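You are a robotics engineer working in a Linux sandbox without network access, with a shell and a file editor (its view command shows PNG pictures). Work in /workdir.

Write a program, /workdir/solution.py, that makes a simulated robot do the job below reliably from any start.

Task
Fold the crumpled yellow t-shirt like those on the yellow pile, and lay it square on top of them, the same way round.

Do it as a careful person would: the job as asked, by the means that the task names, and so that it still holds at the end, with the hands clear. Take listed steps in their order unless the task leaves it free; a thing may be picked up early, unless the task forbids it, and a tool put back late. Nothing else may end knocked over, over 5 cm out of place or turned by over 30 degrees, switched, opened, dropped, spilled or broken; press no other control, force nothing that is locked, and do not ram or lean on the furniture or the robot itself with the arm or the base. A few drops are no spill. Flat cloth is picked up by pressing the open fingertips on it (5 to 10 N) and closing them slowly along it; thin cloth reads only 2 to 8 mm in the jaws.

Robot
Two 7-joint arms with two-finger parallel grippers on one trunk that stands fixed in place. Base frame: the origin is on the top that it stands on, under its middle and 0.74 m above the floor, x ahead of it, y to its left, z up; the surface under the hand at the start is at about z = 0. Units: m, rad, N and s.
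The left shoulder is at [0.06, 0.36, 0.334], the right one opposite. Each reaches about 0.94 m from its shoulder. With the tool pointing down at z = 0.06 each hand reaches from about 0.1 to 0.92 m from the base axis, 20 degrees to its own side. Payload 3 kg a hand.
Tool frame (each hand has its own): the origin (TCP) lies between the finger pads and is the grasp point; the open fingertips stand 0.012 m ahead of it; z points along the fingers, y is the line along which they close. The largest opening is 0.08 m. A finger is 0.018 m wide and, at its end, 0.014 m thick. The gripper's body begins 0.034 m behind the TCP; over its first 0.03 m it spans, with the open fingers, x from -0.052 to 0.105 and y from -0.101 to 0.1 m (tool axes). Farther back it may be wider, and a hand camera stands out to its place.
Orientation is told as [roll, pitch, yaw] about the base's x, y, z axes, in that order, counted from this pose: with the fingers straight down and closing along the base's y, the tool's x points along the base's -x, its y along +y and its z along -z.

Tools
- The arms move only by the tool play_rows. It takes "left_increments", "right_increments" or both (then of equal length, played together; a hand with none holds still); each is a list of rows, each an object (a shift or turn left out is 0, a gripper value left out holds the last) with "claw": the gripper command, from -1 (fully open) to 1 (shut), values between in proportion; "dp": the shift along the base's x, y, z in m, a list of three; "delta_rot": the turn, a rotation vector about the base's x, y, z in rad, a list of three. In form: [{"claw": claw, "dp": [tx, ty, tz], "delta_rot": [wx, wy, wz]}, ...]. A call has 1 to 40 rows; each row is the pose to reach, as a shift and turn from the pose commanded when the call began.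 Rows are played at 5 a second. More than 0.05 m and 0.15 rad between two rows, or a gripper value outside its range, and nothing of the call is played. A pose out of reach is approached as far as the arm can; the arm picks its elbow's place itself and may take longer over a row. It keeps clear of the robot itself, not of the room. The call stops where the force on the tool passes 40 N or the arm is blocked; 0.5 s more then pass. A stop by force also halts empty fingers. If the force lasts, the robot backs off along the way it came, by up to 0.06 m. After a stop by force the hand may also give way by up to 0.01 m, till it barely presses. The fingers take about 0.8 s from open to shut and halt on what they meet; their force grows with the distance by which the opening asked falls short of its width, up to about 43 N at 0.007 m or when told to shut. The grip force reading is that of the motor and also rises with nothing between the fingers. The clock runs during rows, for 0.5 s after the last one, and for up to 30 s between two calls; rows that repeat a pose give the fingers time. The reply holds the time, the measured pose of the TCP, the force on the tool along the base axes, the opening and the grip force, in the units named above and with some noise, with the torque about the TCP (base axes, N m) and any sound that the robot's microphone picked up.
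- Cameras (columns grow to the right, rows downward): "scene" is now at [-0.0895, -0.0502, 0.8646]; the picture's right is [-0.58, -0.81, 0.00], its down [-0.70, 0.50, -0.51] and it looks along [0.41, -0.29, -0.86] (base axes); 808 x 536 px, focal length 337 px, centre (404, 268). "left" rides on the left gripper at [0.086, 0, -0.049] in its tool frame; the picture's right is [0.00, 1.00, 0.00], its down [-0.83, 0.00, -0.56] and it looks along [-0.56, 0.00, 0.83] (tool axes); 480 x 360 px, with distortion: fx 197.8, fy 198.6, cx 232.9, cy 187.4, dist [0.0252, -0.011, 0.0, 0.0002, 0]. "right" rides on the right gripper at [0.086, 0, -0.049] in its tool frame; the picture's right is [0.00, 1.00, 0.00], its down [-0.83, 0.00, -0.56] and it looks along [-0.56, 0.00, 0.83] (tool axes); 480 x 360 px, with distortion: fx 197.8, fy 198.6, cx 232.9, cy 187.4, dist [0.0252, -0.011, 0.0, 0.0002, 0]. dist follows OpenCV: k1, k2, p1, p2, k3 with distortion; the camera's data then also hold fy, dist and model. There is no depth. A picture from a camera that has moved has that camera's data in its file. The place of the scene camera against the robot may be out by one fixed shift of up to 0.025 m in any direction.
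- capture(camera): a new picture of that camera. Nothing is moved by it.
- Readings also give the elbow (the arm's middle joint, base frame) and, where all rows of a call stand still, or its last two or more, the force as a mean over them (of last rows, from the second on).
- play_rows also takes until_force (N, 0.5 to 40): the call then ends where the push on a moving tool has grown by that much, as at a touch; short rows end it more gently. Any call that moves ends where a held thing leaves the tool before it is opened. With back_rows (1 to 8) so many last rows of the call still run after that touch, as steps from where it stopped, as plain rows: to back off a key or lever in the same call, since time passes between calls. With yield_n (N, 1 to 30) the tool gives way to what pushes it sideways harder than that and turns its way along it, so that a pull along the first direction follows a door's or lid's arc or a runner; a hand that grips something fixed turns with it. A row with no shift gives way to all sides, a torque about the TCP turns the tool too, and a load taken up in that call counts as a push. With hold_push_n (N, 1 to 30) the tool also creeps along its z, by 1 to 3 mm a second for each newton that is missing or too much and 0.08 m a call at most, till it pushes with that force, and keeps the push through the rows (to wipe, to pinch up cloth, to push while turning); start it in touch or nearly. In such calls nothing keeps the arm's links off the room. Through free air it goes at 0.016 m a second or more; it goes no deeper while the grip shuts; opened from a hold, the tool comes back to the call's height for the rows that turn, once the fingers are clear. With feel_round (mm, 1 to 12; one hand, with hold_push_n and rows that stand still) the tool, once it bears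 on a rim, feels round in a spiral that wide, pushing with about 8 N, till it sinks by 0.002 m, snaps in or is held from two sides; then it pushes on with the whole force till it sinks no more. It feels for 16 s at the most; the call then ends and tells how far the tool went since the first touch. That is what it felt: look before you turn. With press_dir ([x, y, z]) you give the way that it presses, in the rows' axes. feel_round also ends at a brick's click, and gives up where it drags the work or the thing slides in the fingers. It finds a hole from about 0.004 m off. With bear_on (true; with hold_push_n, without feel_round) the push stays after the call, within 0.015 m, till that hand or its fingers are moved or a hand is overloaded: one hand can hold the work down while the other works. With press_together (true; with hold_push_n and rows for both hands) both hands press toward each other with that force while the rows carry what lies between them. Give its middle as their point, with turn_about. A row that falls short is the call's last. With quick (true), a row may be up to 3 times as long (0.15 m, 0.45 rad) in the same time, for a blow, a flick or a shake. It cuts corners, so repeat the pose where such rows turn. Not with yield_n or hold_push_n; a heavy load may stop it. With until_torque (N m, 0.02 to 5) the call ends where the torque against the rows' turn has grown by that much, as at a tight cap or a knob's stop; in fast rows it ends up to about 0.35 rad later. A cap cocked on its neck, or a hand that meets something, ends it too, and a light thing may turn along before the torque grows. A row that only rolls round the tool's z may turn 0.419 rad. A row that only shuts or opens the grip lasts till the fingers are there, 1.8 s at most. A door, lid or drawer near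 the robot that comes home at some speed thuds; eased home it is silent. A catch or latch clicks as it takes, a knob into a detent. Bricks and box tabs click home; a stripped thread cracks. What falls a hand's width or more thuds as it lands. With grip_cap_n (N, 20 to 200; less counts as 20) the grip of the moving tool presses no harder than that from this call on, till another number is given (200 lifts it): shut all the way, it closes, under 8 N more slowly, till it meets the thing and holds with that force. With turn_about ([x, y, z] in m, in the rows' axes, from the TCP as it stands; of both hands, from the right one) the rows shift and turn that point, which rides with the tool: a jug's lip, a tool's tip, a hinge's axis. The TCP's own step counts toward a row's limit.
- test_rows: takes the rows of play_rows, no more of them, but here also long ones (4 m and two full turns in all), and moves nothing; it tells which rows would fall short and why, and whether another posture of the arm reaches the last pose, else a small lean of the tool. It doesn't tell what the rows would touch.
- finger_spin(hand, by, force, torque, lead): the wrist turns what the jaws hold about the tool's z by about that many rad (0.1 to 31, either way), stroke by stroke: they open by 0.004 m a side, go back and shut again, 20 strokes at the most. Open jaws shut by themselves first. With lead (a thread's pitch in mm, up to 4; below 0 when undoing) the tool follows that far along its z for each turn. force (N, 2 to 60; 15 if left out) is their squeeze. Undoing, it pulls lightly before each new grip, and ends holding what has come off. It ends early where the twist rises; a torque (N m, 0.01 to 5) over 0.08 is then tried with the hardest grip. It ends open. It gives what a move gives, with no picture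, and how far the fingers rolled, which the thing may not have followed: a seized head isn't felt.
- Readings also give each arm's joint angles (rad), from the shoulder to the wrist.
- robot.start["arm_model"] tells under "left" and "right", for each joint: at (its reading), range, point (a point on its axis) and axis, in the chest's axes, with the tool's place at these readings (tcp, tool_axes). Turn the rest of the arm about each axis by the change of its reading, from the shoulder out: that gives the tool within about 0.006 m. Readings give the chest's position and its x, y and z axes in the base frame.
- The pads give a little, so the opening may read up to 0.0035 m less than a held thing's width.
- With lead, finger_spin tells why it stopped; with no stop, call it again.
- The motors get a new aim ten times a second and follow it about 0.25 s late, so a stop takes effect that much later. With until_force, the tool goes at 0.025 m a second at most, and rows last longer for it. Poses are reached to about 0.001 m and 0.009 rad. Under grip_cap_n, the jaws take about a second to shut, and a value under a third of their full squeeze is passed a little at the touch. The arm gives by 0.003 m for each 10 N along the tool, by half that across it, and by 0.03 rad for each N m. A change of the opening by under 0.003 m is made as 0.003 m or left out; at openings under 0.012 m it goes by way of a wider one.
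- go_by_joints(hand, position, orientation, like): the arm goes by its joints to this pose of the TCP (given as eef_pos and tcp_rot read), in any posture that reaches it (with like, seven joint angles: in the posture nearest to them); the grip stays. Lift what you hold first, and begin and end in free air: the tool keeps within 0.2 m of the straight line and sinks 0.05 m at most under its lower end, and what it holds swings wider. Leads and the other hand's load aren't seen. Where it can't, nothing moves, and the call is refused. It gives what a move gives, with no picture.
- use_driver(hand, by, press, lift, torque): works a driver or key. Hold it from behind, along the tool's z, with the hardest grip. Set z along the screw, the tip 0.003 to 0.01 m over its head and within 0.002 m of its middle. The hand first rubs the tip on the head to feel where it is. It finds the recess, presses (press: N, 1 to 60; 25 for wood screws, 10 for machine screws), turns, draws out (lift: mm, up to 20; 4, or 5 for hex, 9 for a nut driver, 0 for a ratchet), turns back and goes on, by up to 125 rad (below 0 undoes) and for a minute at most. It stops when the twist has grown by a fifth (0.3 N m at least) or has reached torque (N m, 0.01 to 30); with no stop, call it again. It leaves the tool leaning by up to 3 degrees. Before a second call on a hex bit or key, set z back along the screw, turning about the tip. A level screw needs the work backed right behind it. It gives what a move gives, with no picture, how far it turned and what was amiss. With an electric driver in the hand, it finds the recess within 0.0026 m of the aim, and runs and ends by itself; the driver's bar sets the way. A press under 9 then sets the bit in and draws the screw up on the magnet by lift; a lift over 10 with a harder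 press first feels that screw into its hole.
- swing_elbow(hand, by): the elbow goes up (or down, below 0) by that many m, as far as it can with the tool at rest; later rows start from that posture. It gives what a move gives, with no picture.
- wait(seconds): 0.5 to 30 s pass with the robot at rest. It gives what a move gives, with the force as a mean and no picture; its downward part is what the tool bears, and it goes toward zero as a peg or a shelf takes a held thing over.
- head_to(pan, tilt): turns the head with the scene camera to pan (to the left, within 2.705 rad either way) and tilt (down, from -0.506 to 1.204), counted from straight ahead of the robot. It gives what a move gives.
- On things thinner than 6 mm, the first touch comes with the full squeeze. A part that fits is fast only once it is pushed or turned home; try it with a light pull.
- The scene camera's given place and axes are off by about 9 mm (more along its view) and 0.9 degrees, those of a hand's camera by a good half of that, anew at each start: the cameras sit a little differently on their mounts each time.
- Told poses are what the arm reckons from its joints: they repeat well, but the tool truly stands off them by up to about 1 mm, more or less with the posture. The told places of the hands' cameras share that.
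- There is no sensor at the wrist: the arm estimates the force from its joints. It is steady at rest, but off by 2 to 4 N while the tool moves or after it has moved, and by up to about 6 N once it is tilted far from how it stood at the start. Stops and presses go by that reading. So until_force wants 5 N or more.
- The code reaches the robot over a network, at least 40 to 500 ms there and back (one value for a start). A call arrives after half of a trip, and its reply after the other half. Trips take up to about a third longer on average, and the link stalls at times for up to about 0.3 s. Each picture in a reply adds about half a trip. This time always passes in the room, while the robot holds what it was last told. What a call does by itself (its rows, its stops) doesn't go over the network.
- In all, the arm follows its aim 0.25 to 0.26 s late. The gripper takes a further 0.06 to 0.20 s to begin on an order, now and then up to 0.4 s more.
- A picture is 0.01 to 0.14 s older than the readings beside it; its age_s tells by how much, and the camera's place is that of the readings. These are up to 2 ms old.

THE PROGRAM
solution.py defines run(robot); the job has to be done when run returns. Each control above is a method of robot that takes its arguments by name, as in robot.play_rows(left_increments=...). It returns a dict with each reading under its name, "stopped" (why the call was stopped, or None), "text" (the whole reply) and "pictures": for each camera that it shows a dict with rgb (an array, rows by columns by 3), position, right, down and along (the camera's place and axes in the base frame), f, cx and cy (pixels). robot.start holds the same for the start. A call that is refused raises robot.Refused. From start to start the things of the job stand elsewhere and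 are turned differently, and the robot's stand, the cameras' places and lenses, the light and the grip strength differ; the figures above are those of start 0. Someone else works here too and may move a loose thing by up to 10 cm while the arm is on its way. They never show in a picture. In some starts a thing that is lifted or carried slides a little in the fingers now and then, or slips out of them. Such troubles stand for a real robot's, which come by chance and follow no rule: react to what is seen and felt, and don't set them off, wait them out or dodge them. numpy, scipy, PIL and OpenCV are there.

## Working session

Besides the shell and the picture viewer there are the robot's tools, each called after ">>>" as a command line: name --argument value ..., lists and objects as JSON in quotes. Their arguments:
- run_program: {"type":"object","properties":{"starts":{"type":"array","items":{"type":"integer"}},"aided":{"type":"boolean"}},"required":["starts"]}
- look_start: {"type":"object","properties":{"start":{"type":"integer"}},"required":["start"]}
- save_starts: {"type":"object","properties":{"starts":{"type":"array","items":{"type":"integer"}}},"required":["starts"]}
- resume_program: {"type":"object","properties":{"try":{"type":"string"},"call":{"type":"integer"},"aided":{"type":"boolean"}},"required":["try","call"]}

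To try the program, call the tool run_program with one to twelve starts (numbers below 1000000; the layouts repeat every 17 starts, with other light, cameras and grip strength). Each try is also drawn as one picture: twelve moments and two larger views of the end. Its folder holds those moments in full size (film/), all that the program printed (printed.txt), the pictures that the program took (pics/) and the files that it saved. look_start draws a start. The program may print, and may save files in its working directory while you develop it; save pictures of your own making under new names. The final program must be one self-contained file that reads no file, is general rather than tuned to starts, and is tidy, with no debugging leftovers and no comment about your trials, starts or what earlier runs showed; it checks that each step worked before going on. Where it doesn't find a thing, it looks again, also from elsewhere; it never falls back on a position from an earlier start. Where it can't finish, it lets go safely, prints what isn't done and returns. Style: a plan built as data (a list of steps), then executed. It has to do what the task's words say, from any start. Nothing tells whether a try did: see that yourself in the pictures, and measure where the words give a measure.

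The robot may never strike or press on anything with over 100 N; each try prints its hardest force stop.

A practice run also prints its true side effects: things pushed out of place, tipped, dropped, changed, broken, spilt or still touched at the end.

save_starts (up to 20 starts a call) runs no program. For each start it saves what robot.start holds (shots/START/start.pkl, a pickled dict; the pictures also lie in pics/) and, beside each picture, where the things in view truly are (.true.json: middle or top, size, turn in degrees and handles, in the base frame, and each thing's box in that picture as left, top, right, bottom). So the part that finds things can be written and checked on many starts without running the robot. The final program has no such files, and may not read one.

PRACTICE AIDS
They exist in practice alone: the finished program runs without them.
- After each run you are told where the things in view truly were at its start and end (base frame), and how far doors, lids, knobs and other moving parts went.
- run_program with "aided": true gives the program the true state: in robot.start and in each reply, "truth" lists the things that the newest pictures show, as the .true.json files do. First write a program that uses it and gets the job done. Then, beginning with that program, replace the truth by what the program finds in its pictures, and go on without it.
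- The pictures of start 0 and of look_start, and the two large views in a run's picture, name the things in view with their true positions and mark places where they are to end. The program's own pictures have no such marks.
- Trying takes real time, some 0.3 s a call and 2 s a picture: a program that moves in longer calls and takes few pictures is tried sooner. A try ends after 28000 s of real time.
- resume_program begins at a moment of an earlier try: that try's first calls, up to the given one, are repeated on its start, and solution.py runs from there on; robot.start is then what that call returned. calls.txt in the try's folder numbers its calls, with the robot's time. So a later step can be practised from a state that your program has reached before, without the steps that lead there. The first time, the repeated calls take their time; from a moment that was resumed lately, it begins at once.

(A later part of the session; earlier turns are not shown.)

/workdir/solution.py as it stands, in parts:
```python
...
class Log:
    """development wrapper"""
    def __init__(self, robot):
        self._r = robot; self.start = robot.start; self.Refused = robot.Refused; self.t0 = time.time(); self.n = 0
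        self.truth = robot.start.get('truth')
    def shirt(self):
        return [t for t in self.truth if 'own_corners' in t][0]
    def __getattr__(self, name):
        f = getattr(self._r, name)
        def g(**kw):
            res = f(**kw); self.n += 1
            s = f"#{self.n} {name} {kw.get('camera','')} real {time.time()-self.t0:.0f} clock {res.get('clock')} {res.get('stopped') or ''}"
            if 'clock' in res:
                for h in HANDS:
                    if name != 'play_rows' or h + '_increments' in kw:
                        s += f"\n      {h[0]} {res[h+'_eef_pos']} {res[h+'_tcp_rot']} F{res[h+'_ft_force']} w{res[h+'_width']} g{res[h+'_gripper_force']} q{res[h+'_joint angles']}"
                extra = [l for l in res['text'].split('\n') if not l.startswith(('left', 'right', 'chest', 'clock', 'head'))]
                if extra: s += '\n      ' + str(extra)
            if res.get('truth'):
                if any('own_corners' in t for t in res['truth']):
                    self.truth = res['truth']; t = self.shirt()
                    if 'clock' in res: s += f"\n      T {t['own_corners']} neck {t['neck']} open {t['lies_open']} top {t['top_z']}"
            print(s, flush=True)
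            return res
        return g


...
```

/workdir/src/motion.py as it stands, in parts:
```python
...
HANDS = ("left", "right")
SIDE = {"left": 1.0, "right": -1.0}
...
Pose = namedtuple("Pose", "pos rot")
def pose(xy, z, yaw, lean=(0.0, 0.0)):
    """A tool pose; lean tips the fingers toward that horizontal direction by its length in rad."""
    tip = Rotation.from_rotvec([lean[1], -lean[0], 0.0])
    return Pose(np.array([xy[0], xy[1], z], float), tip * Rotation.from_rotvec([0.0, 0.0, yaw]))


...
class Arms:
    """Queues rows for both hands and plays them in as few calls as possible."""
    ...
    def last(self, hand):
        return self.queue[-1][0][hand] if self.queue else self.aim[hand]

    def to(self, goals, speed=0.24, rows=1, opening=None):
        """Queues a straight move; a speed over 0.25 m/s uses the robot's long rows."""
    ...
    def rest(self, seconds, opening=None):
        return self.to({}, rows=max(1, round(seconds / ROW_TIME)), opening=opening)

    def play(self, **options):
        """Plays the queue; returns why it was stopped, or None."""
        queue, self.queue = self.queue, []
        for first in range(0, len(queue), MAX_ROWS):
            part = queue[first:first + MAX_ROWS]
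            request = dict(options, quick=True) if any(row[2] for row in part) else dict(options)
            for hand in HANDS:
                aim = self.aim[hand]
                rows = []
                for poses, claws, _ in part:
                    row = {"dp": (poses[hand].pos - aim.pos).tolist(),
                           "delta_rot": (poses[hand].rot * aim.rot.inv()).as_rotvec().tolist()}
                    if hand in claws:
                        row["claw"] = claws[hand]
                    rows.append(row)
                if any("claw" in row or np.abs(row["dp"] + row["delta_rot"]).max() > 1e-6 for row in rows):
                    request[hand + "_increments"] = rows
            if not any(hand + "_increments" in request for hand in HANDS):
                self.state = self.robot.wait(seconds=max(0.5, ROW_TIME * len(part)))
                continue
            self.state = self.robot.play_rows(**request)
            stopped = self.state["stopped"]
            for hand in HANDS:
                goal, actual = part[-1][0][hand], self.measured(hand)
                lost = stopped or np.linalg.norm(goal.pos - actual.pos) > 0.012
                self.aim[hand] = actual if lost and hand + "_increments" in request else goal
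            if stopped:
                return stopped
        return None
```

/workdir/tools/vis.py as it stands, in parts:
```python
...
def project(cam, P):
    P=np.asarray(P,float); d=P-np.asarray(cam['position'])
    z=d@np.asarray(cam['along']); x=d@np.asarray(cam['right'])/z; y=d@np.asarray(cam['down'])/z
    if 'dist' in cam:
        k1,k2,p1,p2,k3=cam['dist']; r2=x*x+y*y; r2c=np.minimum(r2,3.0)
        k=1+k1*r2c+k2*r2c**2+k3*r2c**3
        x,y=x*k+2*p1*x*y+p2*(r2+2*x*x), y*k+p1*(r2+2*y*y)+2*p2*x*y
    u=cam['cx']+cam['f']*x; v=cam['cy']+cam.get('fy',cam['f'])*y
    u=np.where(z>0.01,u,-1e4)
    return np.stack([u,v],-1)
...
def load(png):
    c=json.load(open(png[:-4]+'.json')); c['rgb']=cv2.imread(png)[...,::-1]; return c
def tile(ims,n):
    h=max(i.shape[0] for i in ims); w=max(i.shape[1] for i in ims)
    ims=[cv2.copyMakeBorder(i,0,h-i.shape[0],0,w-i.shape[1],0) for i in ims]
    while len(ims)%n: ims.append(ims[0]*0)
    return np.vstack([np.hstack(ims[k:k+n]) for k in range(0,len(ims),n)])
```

View /workdir/pics/o.png

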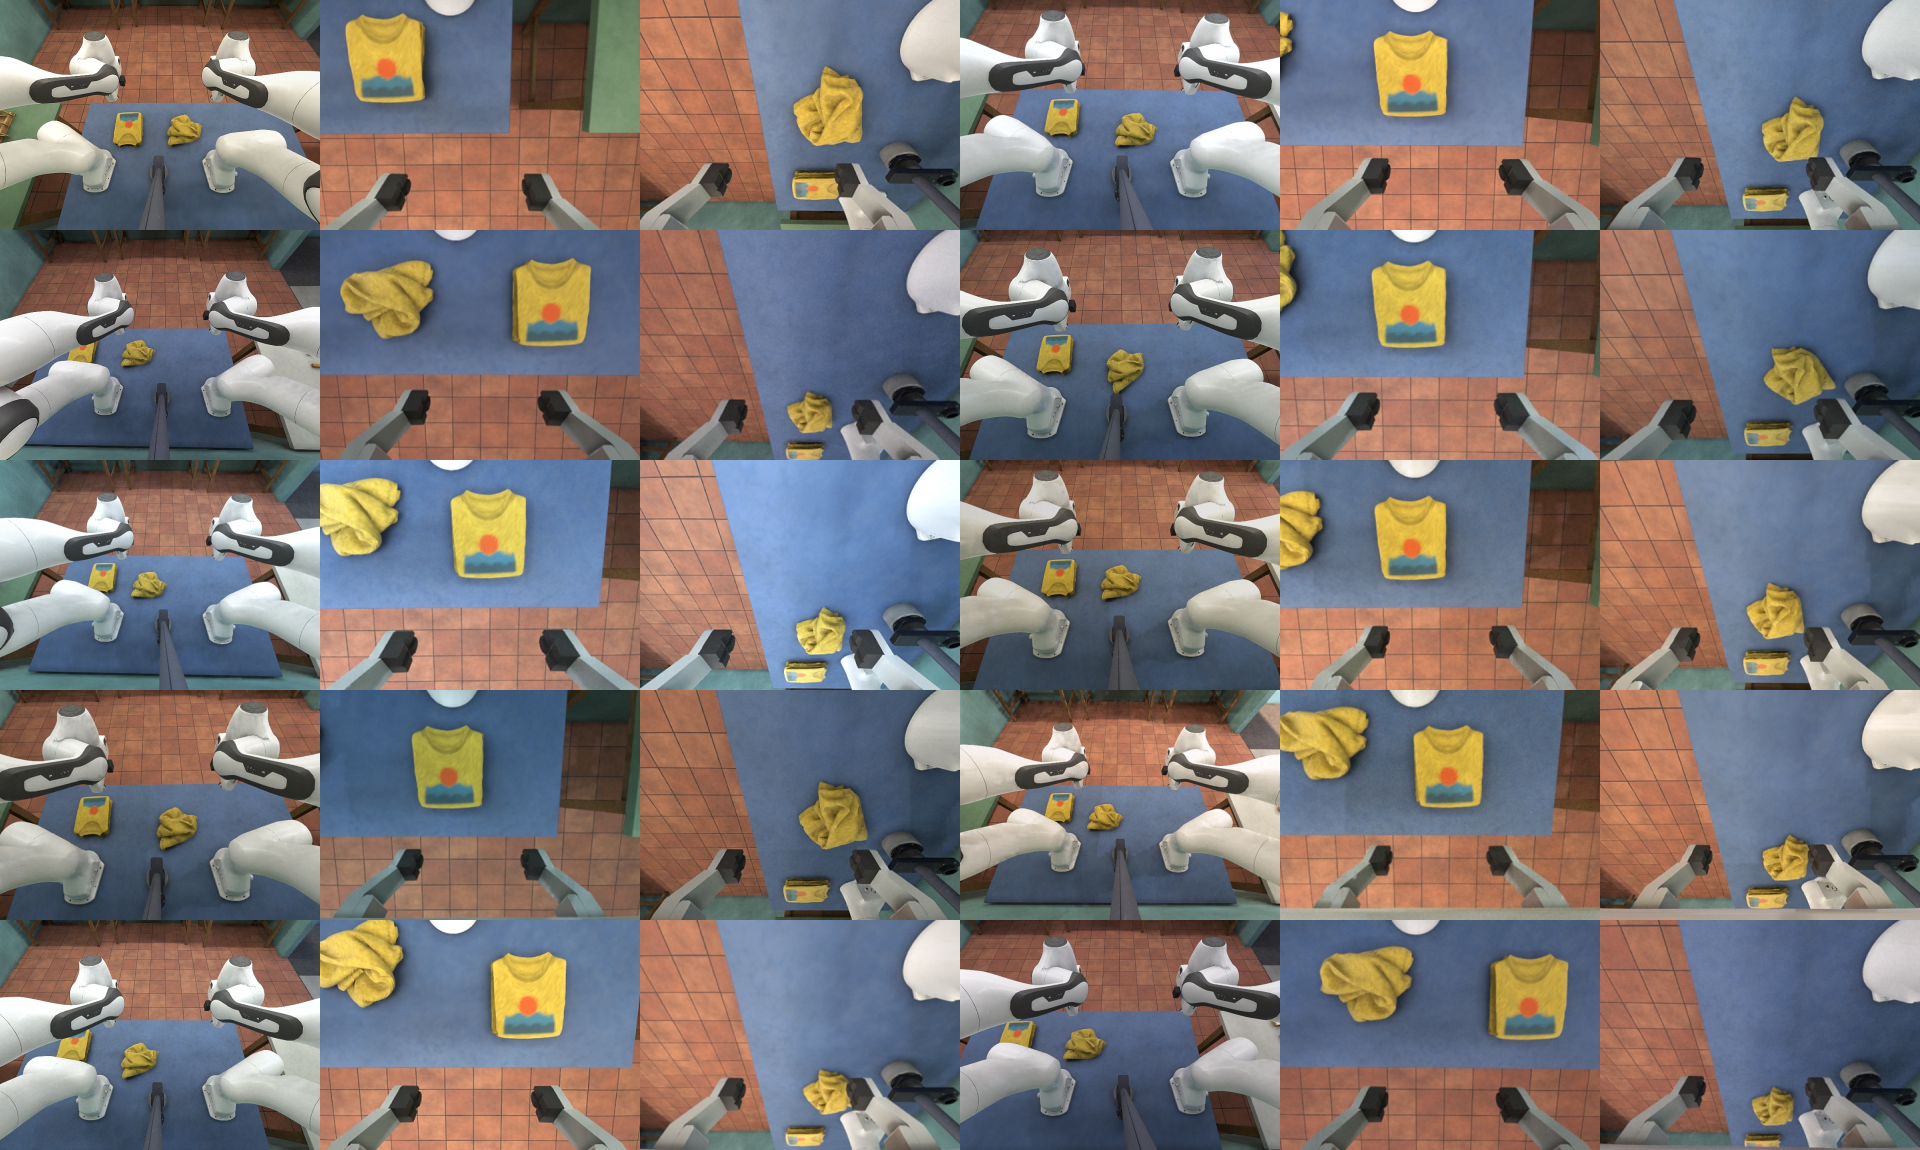

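View /workdir/pics/o2.png

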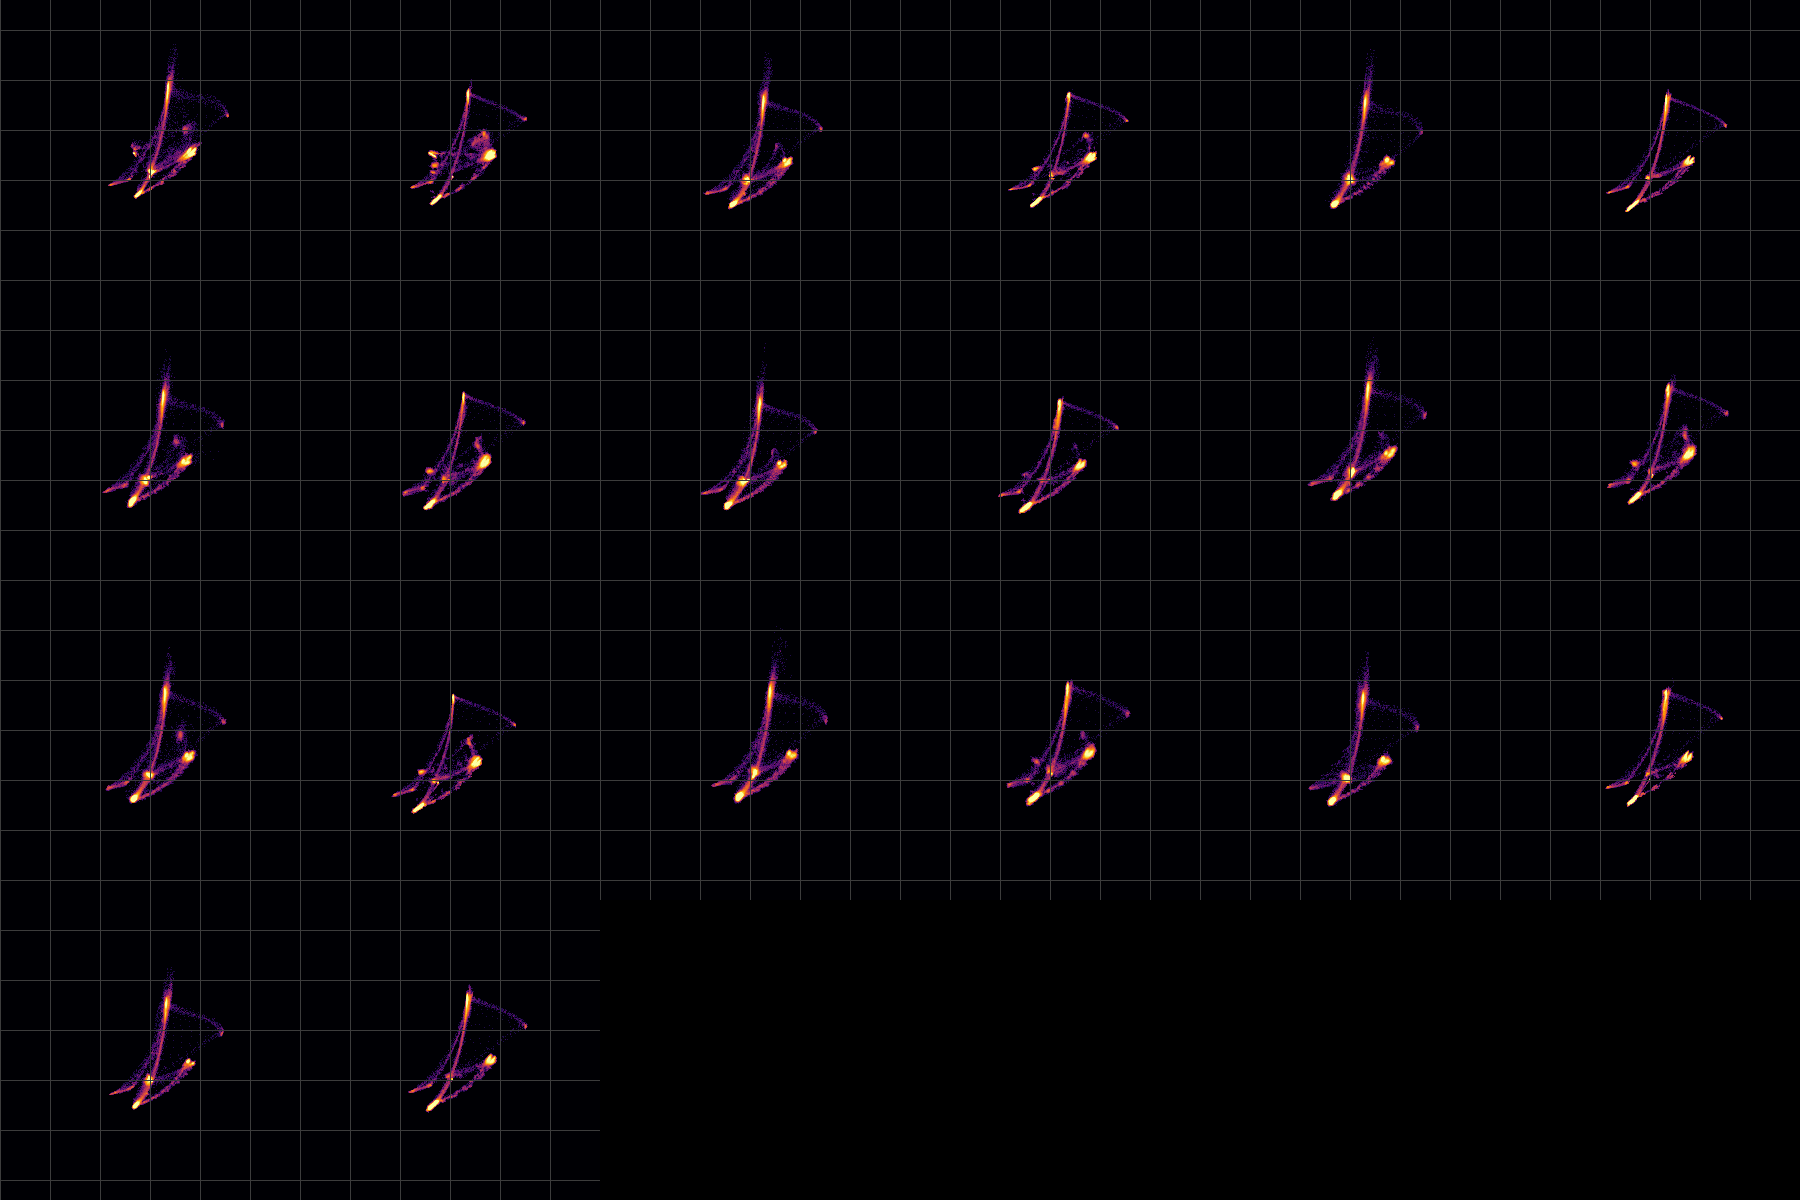

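```bash
cd /workdir; cat > src/vision.py <<'E'


# ---------------------------------------------------------------- pictures and maps

CELL = 0.002
MAP_LOW = np.array([-0.02, -0.80])
MAP_SHAPE = (320, 900)
MAP_XY = MAP_LOW + CELL * np.stack(np.indices(MAP_SHAPE), axis=-1)


def unit(vector):
    vector = np.asarray(vector, float)
    return vector / max(np.linalg.norm(vector), 1e-9)


def heading(vector):
    return math.atan2(vector[1], vector[0])


def across(vector):
    """The vector turned a quarter turn to the left."""
    return np.array([-vector[1], vector[0]])


def disc(radius):
    size = 2 * round(radius / CELL) + 1
    return cv2.getStructuringElement(cv2.MORPH_ELLIPSE, (size, size))


def grow(mask, radius):
    return cv2.dilate(mask.astype(np.uint8), disc(radius)) > 0


def shrink(mask, radius):
    return cv2.erode(mask.astype(np.uint8), disc(radius)) > 0


def blobs(mask, least_area):
    """The connected parts of a mask, largest first."""
    count, labels, stats, _ = cv2.connectedComponentsWithStats(mask.astype(np.uint8))
    order = sorted(range(1, count), key=lambda k: -stats[k, cv2.CC_STAT_AREA])
    return [labels == k for k in order if stats[k, cv2.CC_STAT_AREA] * CELL ** 2 >= least_area]


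def area_of(mask):
    return float(mask.sum()) * CELL ** 2


def paint(polygon):
    mask = np.zeros(MAP_SHAPE, np.uint8)
    cells = (np.asarray(polygon) - MAP_LOW) / CELL
    cv2.fillPoly(mask, [np.round(8 * cells[:, ::-1]).astype(np.int32)], 1, shift=3)
    return mask > 0


def sample(field, points):
    cells = (np.asarray(points) - MAP_LOW) / CELL
    return ndimage.map_coordinates(field, np.moveaxis(cells, -1, 0), order=1, mode="nearest")


def outline_of(mask):
    contours, _ = cv2.findContours(mask.astype(np.uint8), cv2.RETR_EXTERNAL, cv2.CHAIN_APPROX_NONE)
    return MAP_LOW + CELL * max(contours, key=len)[:, 0, ::-1]


class View:
    """One picture with its camera; mount is the camera's error (shift, turn) in its own axes."""

    def __init__(self, name, picture, mount=np.zeros(6)):
        self.name, self.picture = name, picture
        told = np.column_stack([picture["right"], picture["down"], picture["along"]])
        self.axes = told @ Rotation.from_rotvec(mount[3:]).as_matrix()
        self.place = np.asarray(picture["position"], float) + told @ mount[:3]
        self.focal = np.array([picture["f"], picture.get("fy", picture["f"])])
        self.centre = np.array([picture["cx"], picture["cy"]])
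        self.radial = picture.get("dist", [0.0, 0.0])[:2]

    def swell(self, ray):
        square = np.minimum((ray ** 2).sum(-1, keepdims=True), 3.0)
        return 1.0 + self.radial[0] * square + self.radial[1] * square ** 2

    def pixels(self, xy, z):
        local = (xy - self.place[:2]) @ self.axes[:2] + (z - self.place[2]) * self.axes[2]
        ray = local[..., :2] / np.maximum(local[..., 2:], 1e-3)
        return self.centre + self.focal * ray * self.swell(ray)

    def ground(self, pixels, z):
        seen = ray = (pixels - self.centre) / self.focal
        for _ in range(3):
            ray = seen / self.swell(ray)
        sight = ray @ self.axes[:, :2].T + self.axes[:, 2]
        return self.place[:2] + sight[..., :2] * (z - self.place[2]) / sight[..., 2:]

    def map(self, z):
        return Map(self, z)


class Map:
    """A picture redrawn from above on a level plane, sorted by its colour against the table's."""

    def __init__(self, view, z):
        rgb = cv2.GaussianBlur(view.picture["rgb"].astype(np.float32), (0, 0), 0.6)
        pixels = view.pixels(MAP_XY, z).astype(np.float32)
        self.seen = ((pixels > 1) & (pixels < np.array(rgb.shape[1::-1]) - 2)).all(-1)
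        self.rgb = cv2.remap(rgb, pixels[..., 0], pixels[..., 1], cv2.INTER_LINEAR)
        log = np.log(self.rgb + 8.0)
        red, blue = log[..., 0] - log[..., 1], log[..., 2] - log[..., 1]
        self.light = log.mean(-1)
        bluish = self.seen & (blue - red > 0.25) & (blue > 0.1)
        if bluish.sum() < 500:
            bluish = np.ones_like(bluish)
            self.seen[:] = False
        red, blue = red - np.median(red[bluish]), blue - np.median(blue[bluish])
        off_grey = red + 0.7 * blue
        self.table = self.seen & (np.abs(off_grey) < 0.08) & (blue > -0.11)
        self.yellow = self.seen & (blue < -0.55) & (off_grey < -0.11)
        self.sun = self.seen & (red > 0.7) & (blue < -0.6)
        self.sea = self.seen & (off_grey < -0.11) & (red < 0.03) & (blue > -0.3)
        self.floor = self.seen & (off_grey > 0.12) & ~self.sun
        self.cloth = self.seen & ((off_grey < -0.11) | (blue < -0.66) & (red > 0.3))

    def grain(self):
        """The table's fine mottling, and where it is clearly visible."""
        weight = shrink(cv2.medianBlur(self.table.astype(np.uint8), 5), 0.008).astype(np.float32)

        def smooth(sigma):
            return cv2.GaussianBlur(self.light * weight, (0, 0), sigma) / (cv2.GaussianBlur(weight, (0, 0), sigma) + 1e-4)

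        return np.clip(smooth(1.2) - smooth(4.0), -0.012, 0.012) * weight, weight


def match_grain(first, second, reach):
    """Pairs of map points at which two maps show the same patch of table."""
    (grain_a, weight_a), (grain_b, weight_b) = first, second
    half, pairs = 22, []
    edge = half + reach
    grain_b = np.pad(grain_b, edge)
    cover = cv2.blur(weight_a * weight_b, (2 * half + 1, 2 * half + 1))
    for i in range(half, MAP_SHAPE[0] - half, half):
        for j in range(half, MAP_SHAPE[1] - half, half):
            if cover[i, j] < 0.7:
                continue
            score = cv2.matchTemplate(grain_b[i:i + 2 * edge + 1, j:j + 2 * edge + 1],
                                      grain_a[i - half:i + half + 1, j - half:j + half + 1], cv2.TM_CCOEFF_NORMED)
            r, c = np.unravel_index(score.argmax(), score.shape)
            if score[r, c] < 0.35 or not (0 < r < 2 * reach and 0 < c < 2 * reach):
                continue
            fine = [0.5 * (before - after) / (before - 2 * peak + after - 1e-9)
                    for before, peak, after in (score[r - 1:r + 2, c], score[r, c - 1:c + 2])]
            pairs.append([MAP_XY[i, j], MAP_XY[i, j] + CELL * (np.array([r, c]) + fine - reach)])
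    return np.array(pairs).reshape(-1, 2, 2)


def calibrate(shots):
    """Finds the mount errors under which all pictures show the table's grain at the same places."""
    names = ("scene",) + HANDS
    spread = np.array([[0.015] * 3 + [0.012] * 3] + [[0.004] * 3 + [0.007] * 3] * 2)
    mounts = np.zeros((3, 6))

    def views_for(values):
        return [View(name, picture, values[names.index(name)]) for name, picture in shots]

    def gaps(values, matches):
        views = views_for(values)
        return np.concatenate([views[a].ground(pixels_a, 0.0) - views[b].ground(pixels_b, 0.0)
                               for a, b, pixels_a, pixels_b in matches])

    def misfit(scaled, matches, slack):
        gap = gaps(scaled.reshape(3, 6) * spread, matches) / slack
        return np.concatenate([(gap / np.sqrt(1.0 + (gap ** 2).sum(1, keepdims=True) / 4.0)).ravel(), scaled])

    agreeing = 0
    for reach, slacks in ((30, (0.02, 0.008, 0.003)), (5, (0.0015,))):
        views = views_for(mounts)
        grains = [view.map(0.0).grain() for view in views]
        matches = []
        for b in range(len(views)):
            for a in range(b):
                if views[a].name != "scene" or views[b].name != "scene":
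                    pairs = match_grain(grains[a], grains[b], reach)
                    matches.append((a, b, views[a].pixels(pairs[:, 0], 0.0), views[b].pixels(pairs[:, 1], 0.0)))
        for slack in slacks:
            mounts = spread * optimize.least_squares(misfit, (mounts / spread).ravel(), args=(matches, slack),
                                                     max_nfev=15).x.reshape(3, 6)
        agreeing = int((np.linalg.norm(gaps(mounts, matches), axis=1) < 0.003).sum())
    return dict(zip(names, mounts)), agreeing
E
cat > tools/t_cal.py <<'E'
import sys,glob,time; sys.path.insert(0,'/workdir/tools')
from vis import load,tile
exec(open('/workdir/src/motion.py').read()+open('/workdir/src/vision.py').read())
np.set_printoptions(precision=4,suppress=True,linewidth=200)
P={0:(.255,.205),1:(.305,.355),2:(.305,.605),4:(.305,.355),5:(.305,.455),10:(.305,.355),11:(.305,.355),12:(.305,.455),15:(.305,.555),16:(.305,.655)}
for s in P:
    fs=sorted(glob.glob(f'/workdir/runs/006_start{s}/pics/*.png'))[3:]
    shots=[(f.split('_')[-1][:-4],load(f)) for f in fs]
    t=time.time(); m,n=calibrate(shots); t=time.time()-t
    out=[]
    for name,p in shots[:2]+shots[3:5]:
      for mm in (m[name],):
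        M=View(name,p,mm).map(0.041); b=blobs(M.sun&(MAP_XY[...,0]<.42),0.0008)
        if b: out.append((name[0],MAP_XY[b[0]].mean(0)-P[s]))
    print(s,n,'%.1fs'%t,m['left'],m['right']); print('     ',*[f'{a}{b}' for a,b in out])
E
python3 tools/t_cal.py
```

```text
0 514 1.1s [ 0.0059 -0.005   0.0045  0.0017  0.0007  0.001 ] [ 0.0109 -0.001  -0.0012 -0.0043 -0.0055 -0.0022]
      s[ 0.0222 -0.0027] l[0.0267 0.0024] s[ 0.022  -0.0026] l[0.0262 0.0014]
1 881 1.4s [-0.0057  0.005   0.003   0.0007  0.0008 -0.0061] [ 0.0009  0.0028 -0.0013 -0.0084  0.0028  0.0026]
      s[ 0.0227 -0.0044] l[ 0.0272 -0.0005] s[ 0.0227 -0.0045]
2 694 1.4s [-0.0048  0.0017  0.0016 -0.0114 -0.0063 -0.0035] [-0.002  -0.0043  0.0001 -0.001  -0.0023 -0.0043]
      s[ 0.0208 -0.0065] l[ 0.0251 -0.0044] s[ 0.0149 -0.0089]
4 752 1.5s [-0.0005  0.0035  0.0076  0.0056 -0.0016 -0.0031] [ 0.002   0.0007  0.0115  0.0042 -0.0042  0.005 ]
      s[ 0.0208 -0.0043] l[0.0251 0.0001] s[ 0.0207 -0.0042]
5 824 1.4s [-0.0017  0.0005  0.0135  0.0019  0.0044  0.0079] [ 0.004  -0.0008  0.0089  0.004  -0.0048  0.0002]
      s[ 0.0227 -0.0052] l[ 0.0271 -0.0021] s[ 0.0227 -0.0052]
10 728 1.4s [-0.0013 -0.0032 -0.0062 -0.002  -0.0063  0.0057] [ 0.0043 -0.0029 -0.0016  0.0048 -0.0046  0.0053]
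      s[ 0.0235 -0.0042] l[ 0.0275 -0.0001] s[ 0.0233 -0.004 ] l[ 0.0268 -0.0093]
11 854 1.3s [ 0.0026  0.0011 -0.0088  0.0033  0.0077 -0.003 ] [-0.0016  0.0023  0.0001  0.0002  0.0024 -0.0056]
      s[ 0.0215 -0.0043] l[ 0.0254 -0.0006] s[ 0.0214 -0.0043] l[ 0.025  -0.0105]
12 704 1.4s [-0.0031  0.0028 -0.0118  0.0017  0.005  -0.0018] [-0.0022  0.0023 -0.0088 -0.0038 -0.0075  0.0081]
      s[ 0.0221 -0.007 ] l[ 0.0271 -0.0028] s[ 0.022  -0.0069]
15 991 1.4s [-0.0001  0.0003  0.0039  0.002  -0.002   0.0009] [ 0.0006  0.0028 -0.0035  0.0015 -0.0018 -0.0004]
      s[ 0.0203 -0.0068] l[ 0.0248 -0.0046] s[ 0.0204 -0.0068]
16 813 1.4s [-0.0044 -0.0019  0.0017 -0.0012 -0.0017 -0.0035] [-0.0001  0.0031 -0.0052  0.0024 -0.0012 -0.0102]
      s[ 0.0234 -0.0075] l[ 0.0277 -0.0061] s[ 0.0234 -0.0076]
```

```bash
cd /workdir; cat > src/dev.py <<'E'


import os, re, pickle
START = int(re.search(r'start(\d+)', os.getcwd()).group(1)) if 'start' in os.getcwd() else -1
def log(*a):
    with open('log.txt', 'a') as f: print(*a, file=f)
class Log:
    """development wrapper"""
    def __init__(self, robot):
        self._r = robot; self.start = robot.start; self.Refused = robot.Refused; self.t0 = time.time(); self.n = 0
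        self.truth = robot.start.get('truth')
    def shirt(self):
        return [t for t in self.truth if 'own_corners' in t][0]
    def __getattr__(self, name):
        f = getattr(self._r, name)
        def g(**kw):
            res = f(**kw); self.n += 1
            s = f"#{self.n} {name} {kw.get('camera','')} real {time.time()-self.t0:.0f} clock {res.get('clock')} {res.get('stopped') or ''}"
            if 'clock' in res:
                for h in HANDS:
                    if name != 'play_rows' or h + '_increments' in kw:
                        s += f"\n      {h[0]} {res[h+'_eef_pos']} {res[h+'_tcp_rot']} F{res[h+'_ft_force']} w{res[h+'_width']} g{res[h+'_gripper_force']}"
                        s += f"\n        q{h[0]} {res[h+'_joint angles']}"
                extra = [l for l in res['text'].split('\n') if not l.startswith(('left', 'right', 'chest', 'clock', 'head'))]
                if extra: s += '\n      ' + str(extra)
            if res.get('truth'):
                if any('own_corners' in t for t in res['truth']):
                    self.truth = res['truth']; t = self.shirt()
                    if 'clock' in res: s += f"\n      T {t['own_corners']} neck {t['neck']} open {t['lies_open']} top {t['top_z']}"
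            log(s)
            return res
        return g
_dbg = [0]
def draw(rgb, mask=None, pts=(), name='', lines=()):
    im = np.clip(rgb, 0, 255).astype(np.uint8)[..., ::-1].copy()
    if mask is not None:
        im[mask & ~shrink(mask, CELL)] = (255, 0, 255)
    for l in lines:
        cv2.polylines(im, [np.round((np.asarray(l) - MAP_LOW) / CELL)[:, ::-1].astype(np.int32)], True, (0, 255, 0), 1)
    for p in pts:
        cv2.circle(im, tuple(int(v) for v in ((np.asarray(p) - MAP_LOW) / CELL)[::-1]), 3, (0, 0, 255), -1)
    im = im[::-1, ::-1].copy()
    cv2.putText(im, f'{START}/{_dbg[0]} {name}', (200, 14), 0, .5, (0, 255, 255))
    cv2.imwrite(f'dbg{_dbg[0]:02d}.png', im); _dbg[0] += 1
E
cat > src/exp.py <<'E'


YAW = dict(left=-math.pi/2, right=math.pi/2)
OTHER = dict(left='right', right='left')
def jaw_yaw(hand, closing):
    yaw = heading(closing) - math.pi/2
    mid = YAW[hand]*0.9
    return mid + (yaw - mid + math.pi/2) % math.pi - math.pi/2

def tips(mask, radius=0.03):
    pts = outline_of(mask)
    k = disc(radius).astype(np.float32); k /= k.sum()
    inside = sample(cv2.filter2D(mask.astype(np.float32), -1, k), pts)
    out = []
    for i in np.argsort(inside):
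        if inside[i] > 0.4: break
        if all(np.linalg.norm(pts[i]-q[0]) > 0.04 for q in out):
            out.append((pts[i], tip_axis(mask, pts[i]), inside[i]))
    return out
def tip_axis(mask, p, radius=0.04):
    xy = MAP_XY[mask]; near = xy[np.linalg.norm(xy-p, axis=1) < radius]
    return unit(p - near.mean(0))

def run(robot):
    robot = Log(robot); a = Arms(robot)
    robot.head_to(pan=0, tilt=1.1)
    shots = []
    def shot(c): return robot.capture(camera=c)['pictures'][c]
    a.to(dict(left=pose((0.44,0.42),0.30,0,(-0.5,0)), right=pose((0.44,-0.22),0.30,0,(-0.5,0))),speed=0.5).rest(0.4).play()
    shots += [(c, shot(c)) for c in HANDS]
    home = dict(left=pose((0.36,0.25),0.28,YAW['left']), right=pose((0.36,-0.3),0.28,YAW['right']))
    a.to(home,speed=0.5).rest(0.4).play()
    shots += [(c, shot(c)) for c in ('scene','left','right')]
    mounts, n = calibrate(shots); pickle.dump(mounts, open('mounts.pkl','wb'))
    pile = [t for t in robot.truth if 'size' in t]
    M = View('left', shots[0][1], mounts['left']).map(0.035); pc = MAP_XY[blobs(M.sun,0.0008)[0]].mean(0) - [0.026,0]
    box = pc + np.array([[.125,.105],[.125,-.11],[-.135,-.11],[-.135,.105]])
    def look(cams, z=0.004):
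        cloth = np.zeros(MAP_SHAPE,bool); table = cloth.copy(); rgb=None
        for c in cams:
            v = View(c, shot(c), mounts[c]); m = v.map(z)
            sh = np.vstack([box, v.ground(v.pixels(box,0.045), z)])
            ok = ~paint(cv2.convexHull(sh.astype(np.float32))[:,0])
            cloth |= (m.yellow | m.sun | m.sea & grow(m.yellow,0.03)) & ok; table |= m.table & ok
            if rgb is None: rgb = m.rgb
        mask = ndimage.binary_fill_holes(shrink(grow(cloth & ~table,0.004),0.004))
        mask = grow(shrink(mask,0.002),0.002)
        return blobs(mask, 0.002)[0], rgb
    def pinch(grips, z=0.013, gap=0.05):
        above = {h: pose(p - 0.005*d, 0.07, jaw_yaw(h, d)) for h,(p,d) in grips.items()}
        a.to({h: Pose(g.pos+[0,0,0.05], g.rot) for h,g in above.items()}, speed=0.6, opening={h: gap for h in grips})
        a.to({h: Pose(g.pos*[1,1,0]+[0,0,0.035], g.rot) for h,g in above.items()}, speed=0.4)
        a.to({h: Pose(g.pos*[1,1,0]+[0,0,z], g.rot) for h,g in above.items()}, speed=0.06).rest(0.2).play()
        a.rest(0.2, {h:0 for h in grips}).play()
    def release(hands):
        a.rest(0.2, {h:0.06 for h in hands})
        a.to({h: Pose(a.last(h).pos+[0,0,0.08], a.last(h).rot) for h in hands}, speed=0.4)
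    mask, rgb = look(('scene','left','right'), 0.01)
    T = tips(mask); log(T); draw(rgb, mask, [t[0] for t in T[:1]])
    hand = 'right'
    pinch({hand: T[0][:2]}, z=0.015)
    yc = min(0.0, pc[1]-0.36)
    for k in range(2):
        s = SIDE[hand]; o = OTHER[hand]
        a.to({hand: Pose(a.last(hand).pos+[0,0,0.15], a.last(hand).rot), o: pose((0.38,-s*0.42+yc),0.3,YAW[o])}, speed=0.5)
        a.to({hand: pose((0.34, yc - s*0.15), 0.55, YAW[hand])}, speed=0.5).rest(0.4)
        a.to({hand: pose((0.34, yc - s*0.15), 0.44, YAW[hand])}, speed=0.3)
        a.to({hand: pose((0.35, yc + s*0.27), 0.1, YAW[hand]), o: pose((0.36,-s*0.3+yc),0.26,YAW[o])}, speed=0.35).play()
        mask, rgb = look(('scene', o))
        pts = outline_of(mask); p = pts[np.linalg.norm(pts-a.aim[hand].pos[:2],axis=1).argmax()]
        d = tip_axis(mask, p); draw(rgb, mask, [p]); log('tip', p, d)
        pinch({o: (p, d)})
        if k == 0: release([hand]); hand = o
    span = np.linalg.norm(a.aim['left'].pos-a.aim['right'].pos); log('span', span)
    def both(x, z, sp=span): return {h: pose((x, yc+SIDE[h]*sp/2), z, YAW[h]) for h in HANDS}
    a.to(both(0.4,0.25,span-0.02),speed=0.4).to(both(0.56,0.38),speed=0.4).rest(0.4).play()
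    shot('scene')
    a.to(both(0.56,0.12),speed=0.4).to(both(0.4,0.04),speed=0.3).to(both(0.27,0.03),speed=0.24)
    release(HANDS); a.to(home,speed=0.6).play()
    mask, rgb = look(('scene','left','right')); draw(rgb, mask, [t[0] for t in tips(mask)])
E
cat > tools/dbg.py <<'E'
import sys,glob
sys.path.insert(0,'/workdir/tools')
from vis import *
import re
n=int(sys.argv[1]); only=[int(x) for x in sys.argv[2].split(',')] if len(sys.argv)>2 and sys.argv[2]!='-' else None
lo=int(sys.argv[3]) if len(sys.argv)>3 else 0; hi=int(sys.argv[4]) if len(sys.argv)>4 else 999
runs=sorted(glob.glob(f'/workdir/runs/{n:03d}_*'),key=lambda r:int(re.search(r'start(\d+)',r).group(1)))
rows=[]
for r in runs:
    if only and int(re.search(r'start(\d+)',r).group(1)) not in only: continue
    fs=sorted(glob.glob(r+'/dbg*.png'))[lo:hi]
    rows.append([cv2.imread(f)[:,190:-140] if cv2.imread(f).shape[1]==900 else cv2.imread(f) for f in fs])
k=max(len(r) for r in rows)
if len(rows)>1 and k<=4:
    ims=sum([r+[rows[0][0]*0]*(k-len(r)) for r in rows],[]); im=tile(ims,k)
else: im=tile(sum(rows,[]),4)
if im.shape[1]>1800: im=cv2.resize(im,None,fx=1800/im.shape[1],fy=1800/im.shape[1],interpolation=cv2.INTER_AREA)
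cv2.imwrite('/workdir/pics/o.png',im)
E
cat src/motion.py src/vision.py src/dev.py src/exp.py > solution.py
```

```text
(no output)
```

>>> run_program --starts '[4,5,9,10,12,16]' --aided true

```text
start 4: the program ran to its end; ended at 53 s after 29 calls; force stops 0; side effects: none; picture: runs/007_start4/film.png
truly, at the start (base frame, m): yellow t-shirt middle [0.218, -0.042, 0.026], its own corners (two of the hem, then the upper outer ends) [[0.199, -0.044, 0.001], [0.254, -0.082, 0.001], [0.289, -0.105, 0.005], [0.127, -0.004, 0.001]], the middle of its top edge [0.267, -0.146, 0.001], 24% lying open; folded yellow t-shirt middle [0.305, 0.355, 0.031], turned 91.0 degrees
truly, at the end (base frame, m): yellow t-shirt middle [0.357, -0.007, 0.008], its own corners (two of the hem, then the upper outer ends) [[0.377, 0.213, 0.004], [0.358, 0.188, 0.015], [0.463, -0.129, 0.015], [0.514, -0.104, 0.008]], the middle of its top edge [0.263, -0.179, 0.002], 51% lying open; folded yellow t-shirt middle [0.305, 0.355, 0.031], turned 91.0 degrees; folded yellow t-shirt middle [0.295, 0.351, 0.01], turned 89.0 degrees

start 5: the program ran to its end; ended at 43 s after 29 calls; force stops 0; side effects: none; picture: runs/007_start5/film.png
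truly, at the start (base frame, m): yellow t-shirt middle [0.249, 0.113, 0.026], its own corners (two of the hem, then the upper outer ends) [[0.233, 0.123, 0.001], [0.255, 0.06, 0.001], [0.27, 0.021, 0.005], [0.198, 0.198, 0.001]], the middle of its top edge [0.228, 0.0, 0.001], 24% lying open; folded yellow t-shirt middle [0.305, 0.455, 0.031], turned 91.0 degrees; folded yellow t-shirt middle [0.295, 0.451, 0.01], turned 89.0 degrees
truly, at the end (base frame, m): yellow t-shirt middle [0.349, -0.029, 0.007], its own corners (two of the hem, then the upper outer ends) [[0.479, 0.049, 0.017], [0.249, 0.213, 0.012], [0.523, 0.049, -0.005], [0.312, -0.176, 0.031]], the middle of its top edge [0.407, -0.183, 0.002], 56% lying open; folded yellow t-shirt middle [0.295, 0.451, 0.01], turned 89.0 degrees; folded yellow t-shirt middle [0.305, 0.455, 0.031], turned 91.0 degrees

start 9: the program ran to its end; ended at 42 s after 29 calls; force stops 0; side effects: none; picture: runs/007_start9/film.png
truly, at the start (base frame, m): yellow t-shirt middle [0.285, -0.027, 0.026], its own corners (two of the hem, then the upper outer ends) [[0.267, -0.025, 0.001], [0.312, -0.073, 0.001], [0.342, -0.103, 0.005], [0.204, 0.03, 0.001]], the middle of its top edge [0.312, -0.139, 0.001], 24% lying open; folded yellow t-shirt middle [0.305, 0.355, 0.031], turned 91.0 degrees
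truly, at the end (base frame, m): yellow t-shirt middle [0.366, -0.023, 0.008], its own corners (two of the hem, then the upper outer ends) [[0.457, 0.026, 0.029], [0.269, 0.211, 0.012], [0.526, 0.084, -0.037], [0.255, -0.2, 0.022]], the middle of its top edge [0.458, -0.156, 0.002], 59% lying open; folded yellow t-shirt middle [0.295, 0.351, 0.01], turned 89.0 degrees; folded yellow t-shirt middle [0.305, 0.355, 0.031], turned 91.0 degrees

start 10: the program ran to its end; ended at 49 s after 29 calls; force stops 0; side effects: pressed on workshop walls with the arm or base; picture: runs/007_start10/film.png
truly, at the start (base frame, m): yellow t-shirt middle [0.274, -0.002, 0.026], its own corners (two of the hem, then the upper outer ends) [[0.257, 0.004, 0.001], [0.291, -0.053, 0.001], [0.314, -0.088, 0.005], [0.207, 0.07, 0.001]], the middle of its top edge [0.277, -0.117, 0.001], 24% lying open
truly, at the end (base frame, m): yellow t-shirt middle [0.352, -0.022, 0.006], its own corners (two of the hem, then the upper outer ends) [[0.465, 0.045, 0.017], [0.253, 0.222, 0.017], [0.53, 0.059, -0.025], [0.289, -0.184, 0.033]], the middle of its top edge [0.426, -0.172, 0.002], 57% lying open; folded yellow t-shirt middle [0.305, 0.355, 0.031], turned 91.0 degrees; folded yellow t-shirt middle [0.295, 0.351, 0.01], turned 89.0 degrees

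start 12: the program ran to its end; ended at 61 s after 29 calls; force stops 0; side effects: pressed on workshop walls with the arm or base; picture: runs/007_start12/film.png
truly, at the start (base frame, m): yellow t-shirt middle [0.231, 0.118, 0.026], its own corners (two of the hem, then the upper outer ends) [[0.215, 0.128, 0.001], [0.237, 0.065, 0.001], [0.252, 0.026, 0.005], [0.18, 0.203, 0.001]], the middle of its top edge [0.21, 0.005, 0.001], 24% lying open; folded yellow t-shirt middle [0.305, 0.455, 0.031], turned 91.0 degrees; folded yellow t-shirt middle [0.295, 0.451, 0.01], turned 89.0 degrees
truly, at the end (base frame, m): yellow t-shirt middle [0.361, -0.028, 0.006], its own corners (two of the hem, then the upper outer ends) [[0.532, 0.109, 0.0], [0.264, 0.235, 0.015], [0.486, -0.023, 0.003], [0.467, -0.234, 0.004]], the middle of its top edge [0.28, -0.192, 0.001], 62% lying open; folded yellow t-shirt middle [0.295, 0.451, 0.01], turned 89.0 degrees; folded yellow t-shirt middle [0.305, 0.455, 0.031], turned 91.0 degrees

start 16: the program ran to its end; ended at 43 s after 29 calls; force stops 0; side effects: child tee is still touched; picture: runs/007_start16/film.png
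truly, at the start (base frame, m): yellow t-shirt middle [0.262, 0.241, 0.026], its own corners (two of the hem, then the upper outer ends) [[0.245, 0.25, 0.001], [0.271, 0.188, 0.001], [0.288, 0.149, 0.005], [0.207, 0.323, 0.001]], the middle of its top edge [0.247, 0.127, 0.001], 24% lying open; folded yellow t-shirt middle [0.305, 0.655, 0.031], turned 91.0 degrees; folded yellow t-shirt middle [0.295, 0.651, 0.01], turned 89.0 degrees
truly, at the end (base frame, m): yellow t-shirt middle [0.321, 0.006, 0.013], its own corners (two of the hem, then the upper outer ends) [[0.343, 0.21, 0.013], [0.298, 0.17, 0.052], [0.22, -0.092, 0.008], [0.463, -0.117, 0.005]], the middle of its top edge [0.287, -0.195, 0.005], 42% lying open
```

```bash
cd /workdir; python3 tools/dbg.py 7; grep -v "^#.*capture" runs/007_start10/log.txt | tail -n +14 | cut -c1-220
```

```text
      l [0.3597, 0.2502, 0.2801] [0.003, 0.002, -1.574] F[0.7, -0.7, -1.4] w0.0802 g0.0
        ql [0.415, -0.681, -0.065, 2.84, -0.052, 0.979, -1.18]
      r [0.3599, -0.2998, 0.2799] [0.002, -0.002, 1.573] F[0.8, 0.7, 0.0] w0.0802 g0.0
        qr [0.305, -0.735, -0.113, 2.869, -0.087, 1.007, -1.304]
      T [[0.257, 0.004, 0.001], [0.291, -0.053, 0.001], [0.314, -0.088, 0.005], [0.207, 0.07, 0.001]] neck [0.277, -0.117, 0.001] open 0.24 top 0.073
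[(array([ 0.314, -0.14 ]), array([ 0.37023141, -0.92893956]), np.float32(0.29903978)), (array([0.174, 0.09 ]), array([-0.84962962,  0.52737984]), np.float32(0.3552812)), (array([0.268, 0.108]), array([0.24809603, 0.96873
#12 play_rows  real 21 clock 12.3 
      r [0.312, -0.135, 0.017] [0.009, -0.002, 0.377] F[-1.9, 0.3, 7.4] w0.0502 g0.3
        qr [0.559, 0.323, 0.017, 2.82, -0.59, -0.005, 0.789]
      T [[0.257, 0.004, 0.001], [0.292, -0.053, 0.001], [0.314, -0.088, 0.001], [0.207, 0.07, 0.001]] neck [0.275, -0.128, 0.007] open 0.24 top 0.069
#13 play_rows  real 32 clock 13.8 
      r [0.312, -0.1348, 0.0172] [0.007, -0.003, 0.379] F[-1.7, 0.2, 7.9] w0.003 g42.2
        qr [0.572, 0.321, 0.007, 2.822, -0.593, -0.009, 0.792]
      T [[0.258, -0.003, 0.001], [0.297, -0.059, 0.001], [0.322, -0.094, 0.002], [0.207, 0.069, 0.001]] neck [0.285, -0.143, 0.019] open 0.24 top 0.066
#14 play_rows  real 66 clock 19.4 
      l [0.3601, 0.2939, 0.2601] [0.004, 0.002, -1.573] F[1.0, 0.1, -0.6] w0.0802 g0.1
        ql [0.353, -0.7, -0.148, 2.902, -0.12, 0.934, -1.262]
      r [0.3506, -0.2754, 0.1001] [0.0, 0.002, 1.569] F[-0.2, 0.3, 0.0] w0.0027 g42.8
        qr [0.318, -0.136, -0.044, 3.025, -0.026, 0.255, -1.267]
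      T [[0.327, -0.03, 0.001], [0.354, 0.09, 0.011], [0.402, -0.102, 0.024], [0.4, -0.061, 0.036]] neck [0.359, -0.286, 0.088] open 0.3 top 0.105
tip [0.376 0.09 ] [0.49665056 0.86795059]
#17 play_rows  real 85 clock 22.6 
      l [0.3739, 0.0859, 0.0165] [-0.011, 0.0, -0.522] F[-0.6, 1.0, 12.3] w0.0502 g0.1
        ql [0.503, 0.405, 0.138, 2.609, -0.332, 0.138, 0.436]
      T [[0.327, -0.03, 0.001], [0.361, 0.097, 0.008], [0.402, -0.102, 0.024], [0.401, -0.061, 0.036]] neck [0.359, -0.286, 0.088] open 0.31 top 0.105
#18 play_rows  real 94 clock 23.9 
      l [0.3737, 0.0844, 0.0168] [-0.009, -0.004, -0.524] F[-1.2, -2.3, 10.8] w0.0038 g42.3
        ql [0.511, 0.405, 0.134, 2.608, -0.335, 0.134, 0.443]
      T [[0.328, -0.03, 0.002], [0.363, 0.093, 0.015], [0.408, -0.099, 0.021], [0.411, -0.058, 0.034]] neck [0.359, -0.286, 0.088] open 0.3 top 0.105
#19 play_rows  real 131 clock 30.2 
      l [0.3507, 0.2641, 0.1001] [0.0, -0.003, -1.571] F[0.1, 0.4, 0.6] w0.0034 g43.0
        ql [0.298, -0.127, 0.024, 3.016, 0.023, 0.251, -1.269]
      r [0.3602, -0.3065, 0.2603] [0.0, 0.0, 1.567] F[-1.3, 0.2, 1.9] w0.06 g0.0
        qr [0.251, -0.705, -0.082, 2.908, -0.066, 0.937, -1.339]
      T [[0.381, 0.123, 0.002], [0.352, 0.277, 0.098], [0.28, 0.001, 0.014], [0.419, -0.15, 0.001]] neck [0.29, -0.029, 0.006] open 0.35 top 0.109
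tip [ 0.378 -0.17 ] [ 0.09901071 -0.99508637]
#22 play_rows  real 151 clock 33.8 
      r [0.3777, -0.1653, 0.0145] [0.007, 0.002, 0.098] F[-1.5, -1.0, 5.1] w0.0498 g0.1
        qr [0.321, 0.365, 0.105, 2.724, -0.517, 0.061, 0.836]
      T [[0.381, 0.123, 0.002], [0.353, 0.277, 0.098], [0.28, 0.001, 0.014], [0.42, -0.151, 0.001]] neck [0.29, -0.029, 0.006] open 0.35 top 0.109
#23 play_rows  real 159 clock 35.3 
      r [0.378, -0.1653, 0.0148] [0.007, -0.002, 0.098] F[-1.9, 0.4, 4.1] w0.0023 g43.0
        qr [0.326, 0.365, 0.098, 2.724, -0.52, 0.058, 0.84]
      T [[0.382, 0.123, 0.002], [0.353, 0.277, 0.098], [0.279, -0.003, 0.013], [0.42, -0.171, 0.002]] neck [0.29, -0.029, 0.006] open 0.36 top 0.109
span 0.4384817919609151
#24 play_rows  real 175 clock 38.6 
      l [0.56, 0.2125, 0.3799] [0.002, -0.003, -1.571] F[-1.5, -1.5, -1.7] w0.0034 g42.8
        ql [0.29, -0.112, -0.003, 2.075, 0.002, 1.176, -1.286]
      r [0.5597, -0.2257, 0.3806] [0.002, -0.003, 1.568] F[-1.0, 1.0, 0.2] w0.0023 g42.9
        qr [-0.12, -0.131, 0.365, 2.084, 0.056, 1.183, -1.347]
      T [[0.564, 0.05, 0.17], [0.562, 0.225, 0.378], [0.478, 0.059, 0.096], [0.581, -0.188, 0.372]] neck [0.53, -0.171, 0.206] open 0.24 top 0.388
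#26 play_rows  real 221 clock 48.4 stopped in row 13 (left hand): the arm was blocked (upper arm on something outside); the commanded pose is now the measured one
      l [0.2701, 0.2127, 0.1012] [-0.009, 0.0, -1.564] F[0.6, -1.5, -0.7] w0.0604 g0.1
        ql [2.738, 1.052, -1.587, 3.03, 1.489, 1.066, -1.838]
      r [0.2695, -0.2261, 0.1023] [0.0, -0.002, 1.571] F[-1.2, -0.5, 0.8] w0.06 g0.1
        qr [1.667, 0.291, -1.304, 2.721, -2.426, -0.44, 1.279]
      ['the left upper arm leant on something, up to 233 N', 'hardest press of base, trunk or arm so far: 232 N', 'stops so far: 1', 'stopped in row 13 (left hand): the arm was blocked (upper arm on something outside); t
      T [[0.465, 0.045, 0.017], [0.253, 0.222, 0.017], [0.53, 0.059, -0.025], [0.289, -0.184, 0.033]] neck [0.426, -0.172, 0.002] open 0.57 top 0.036
```

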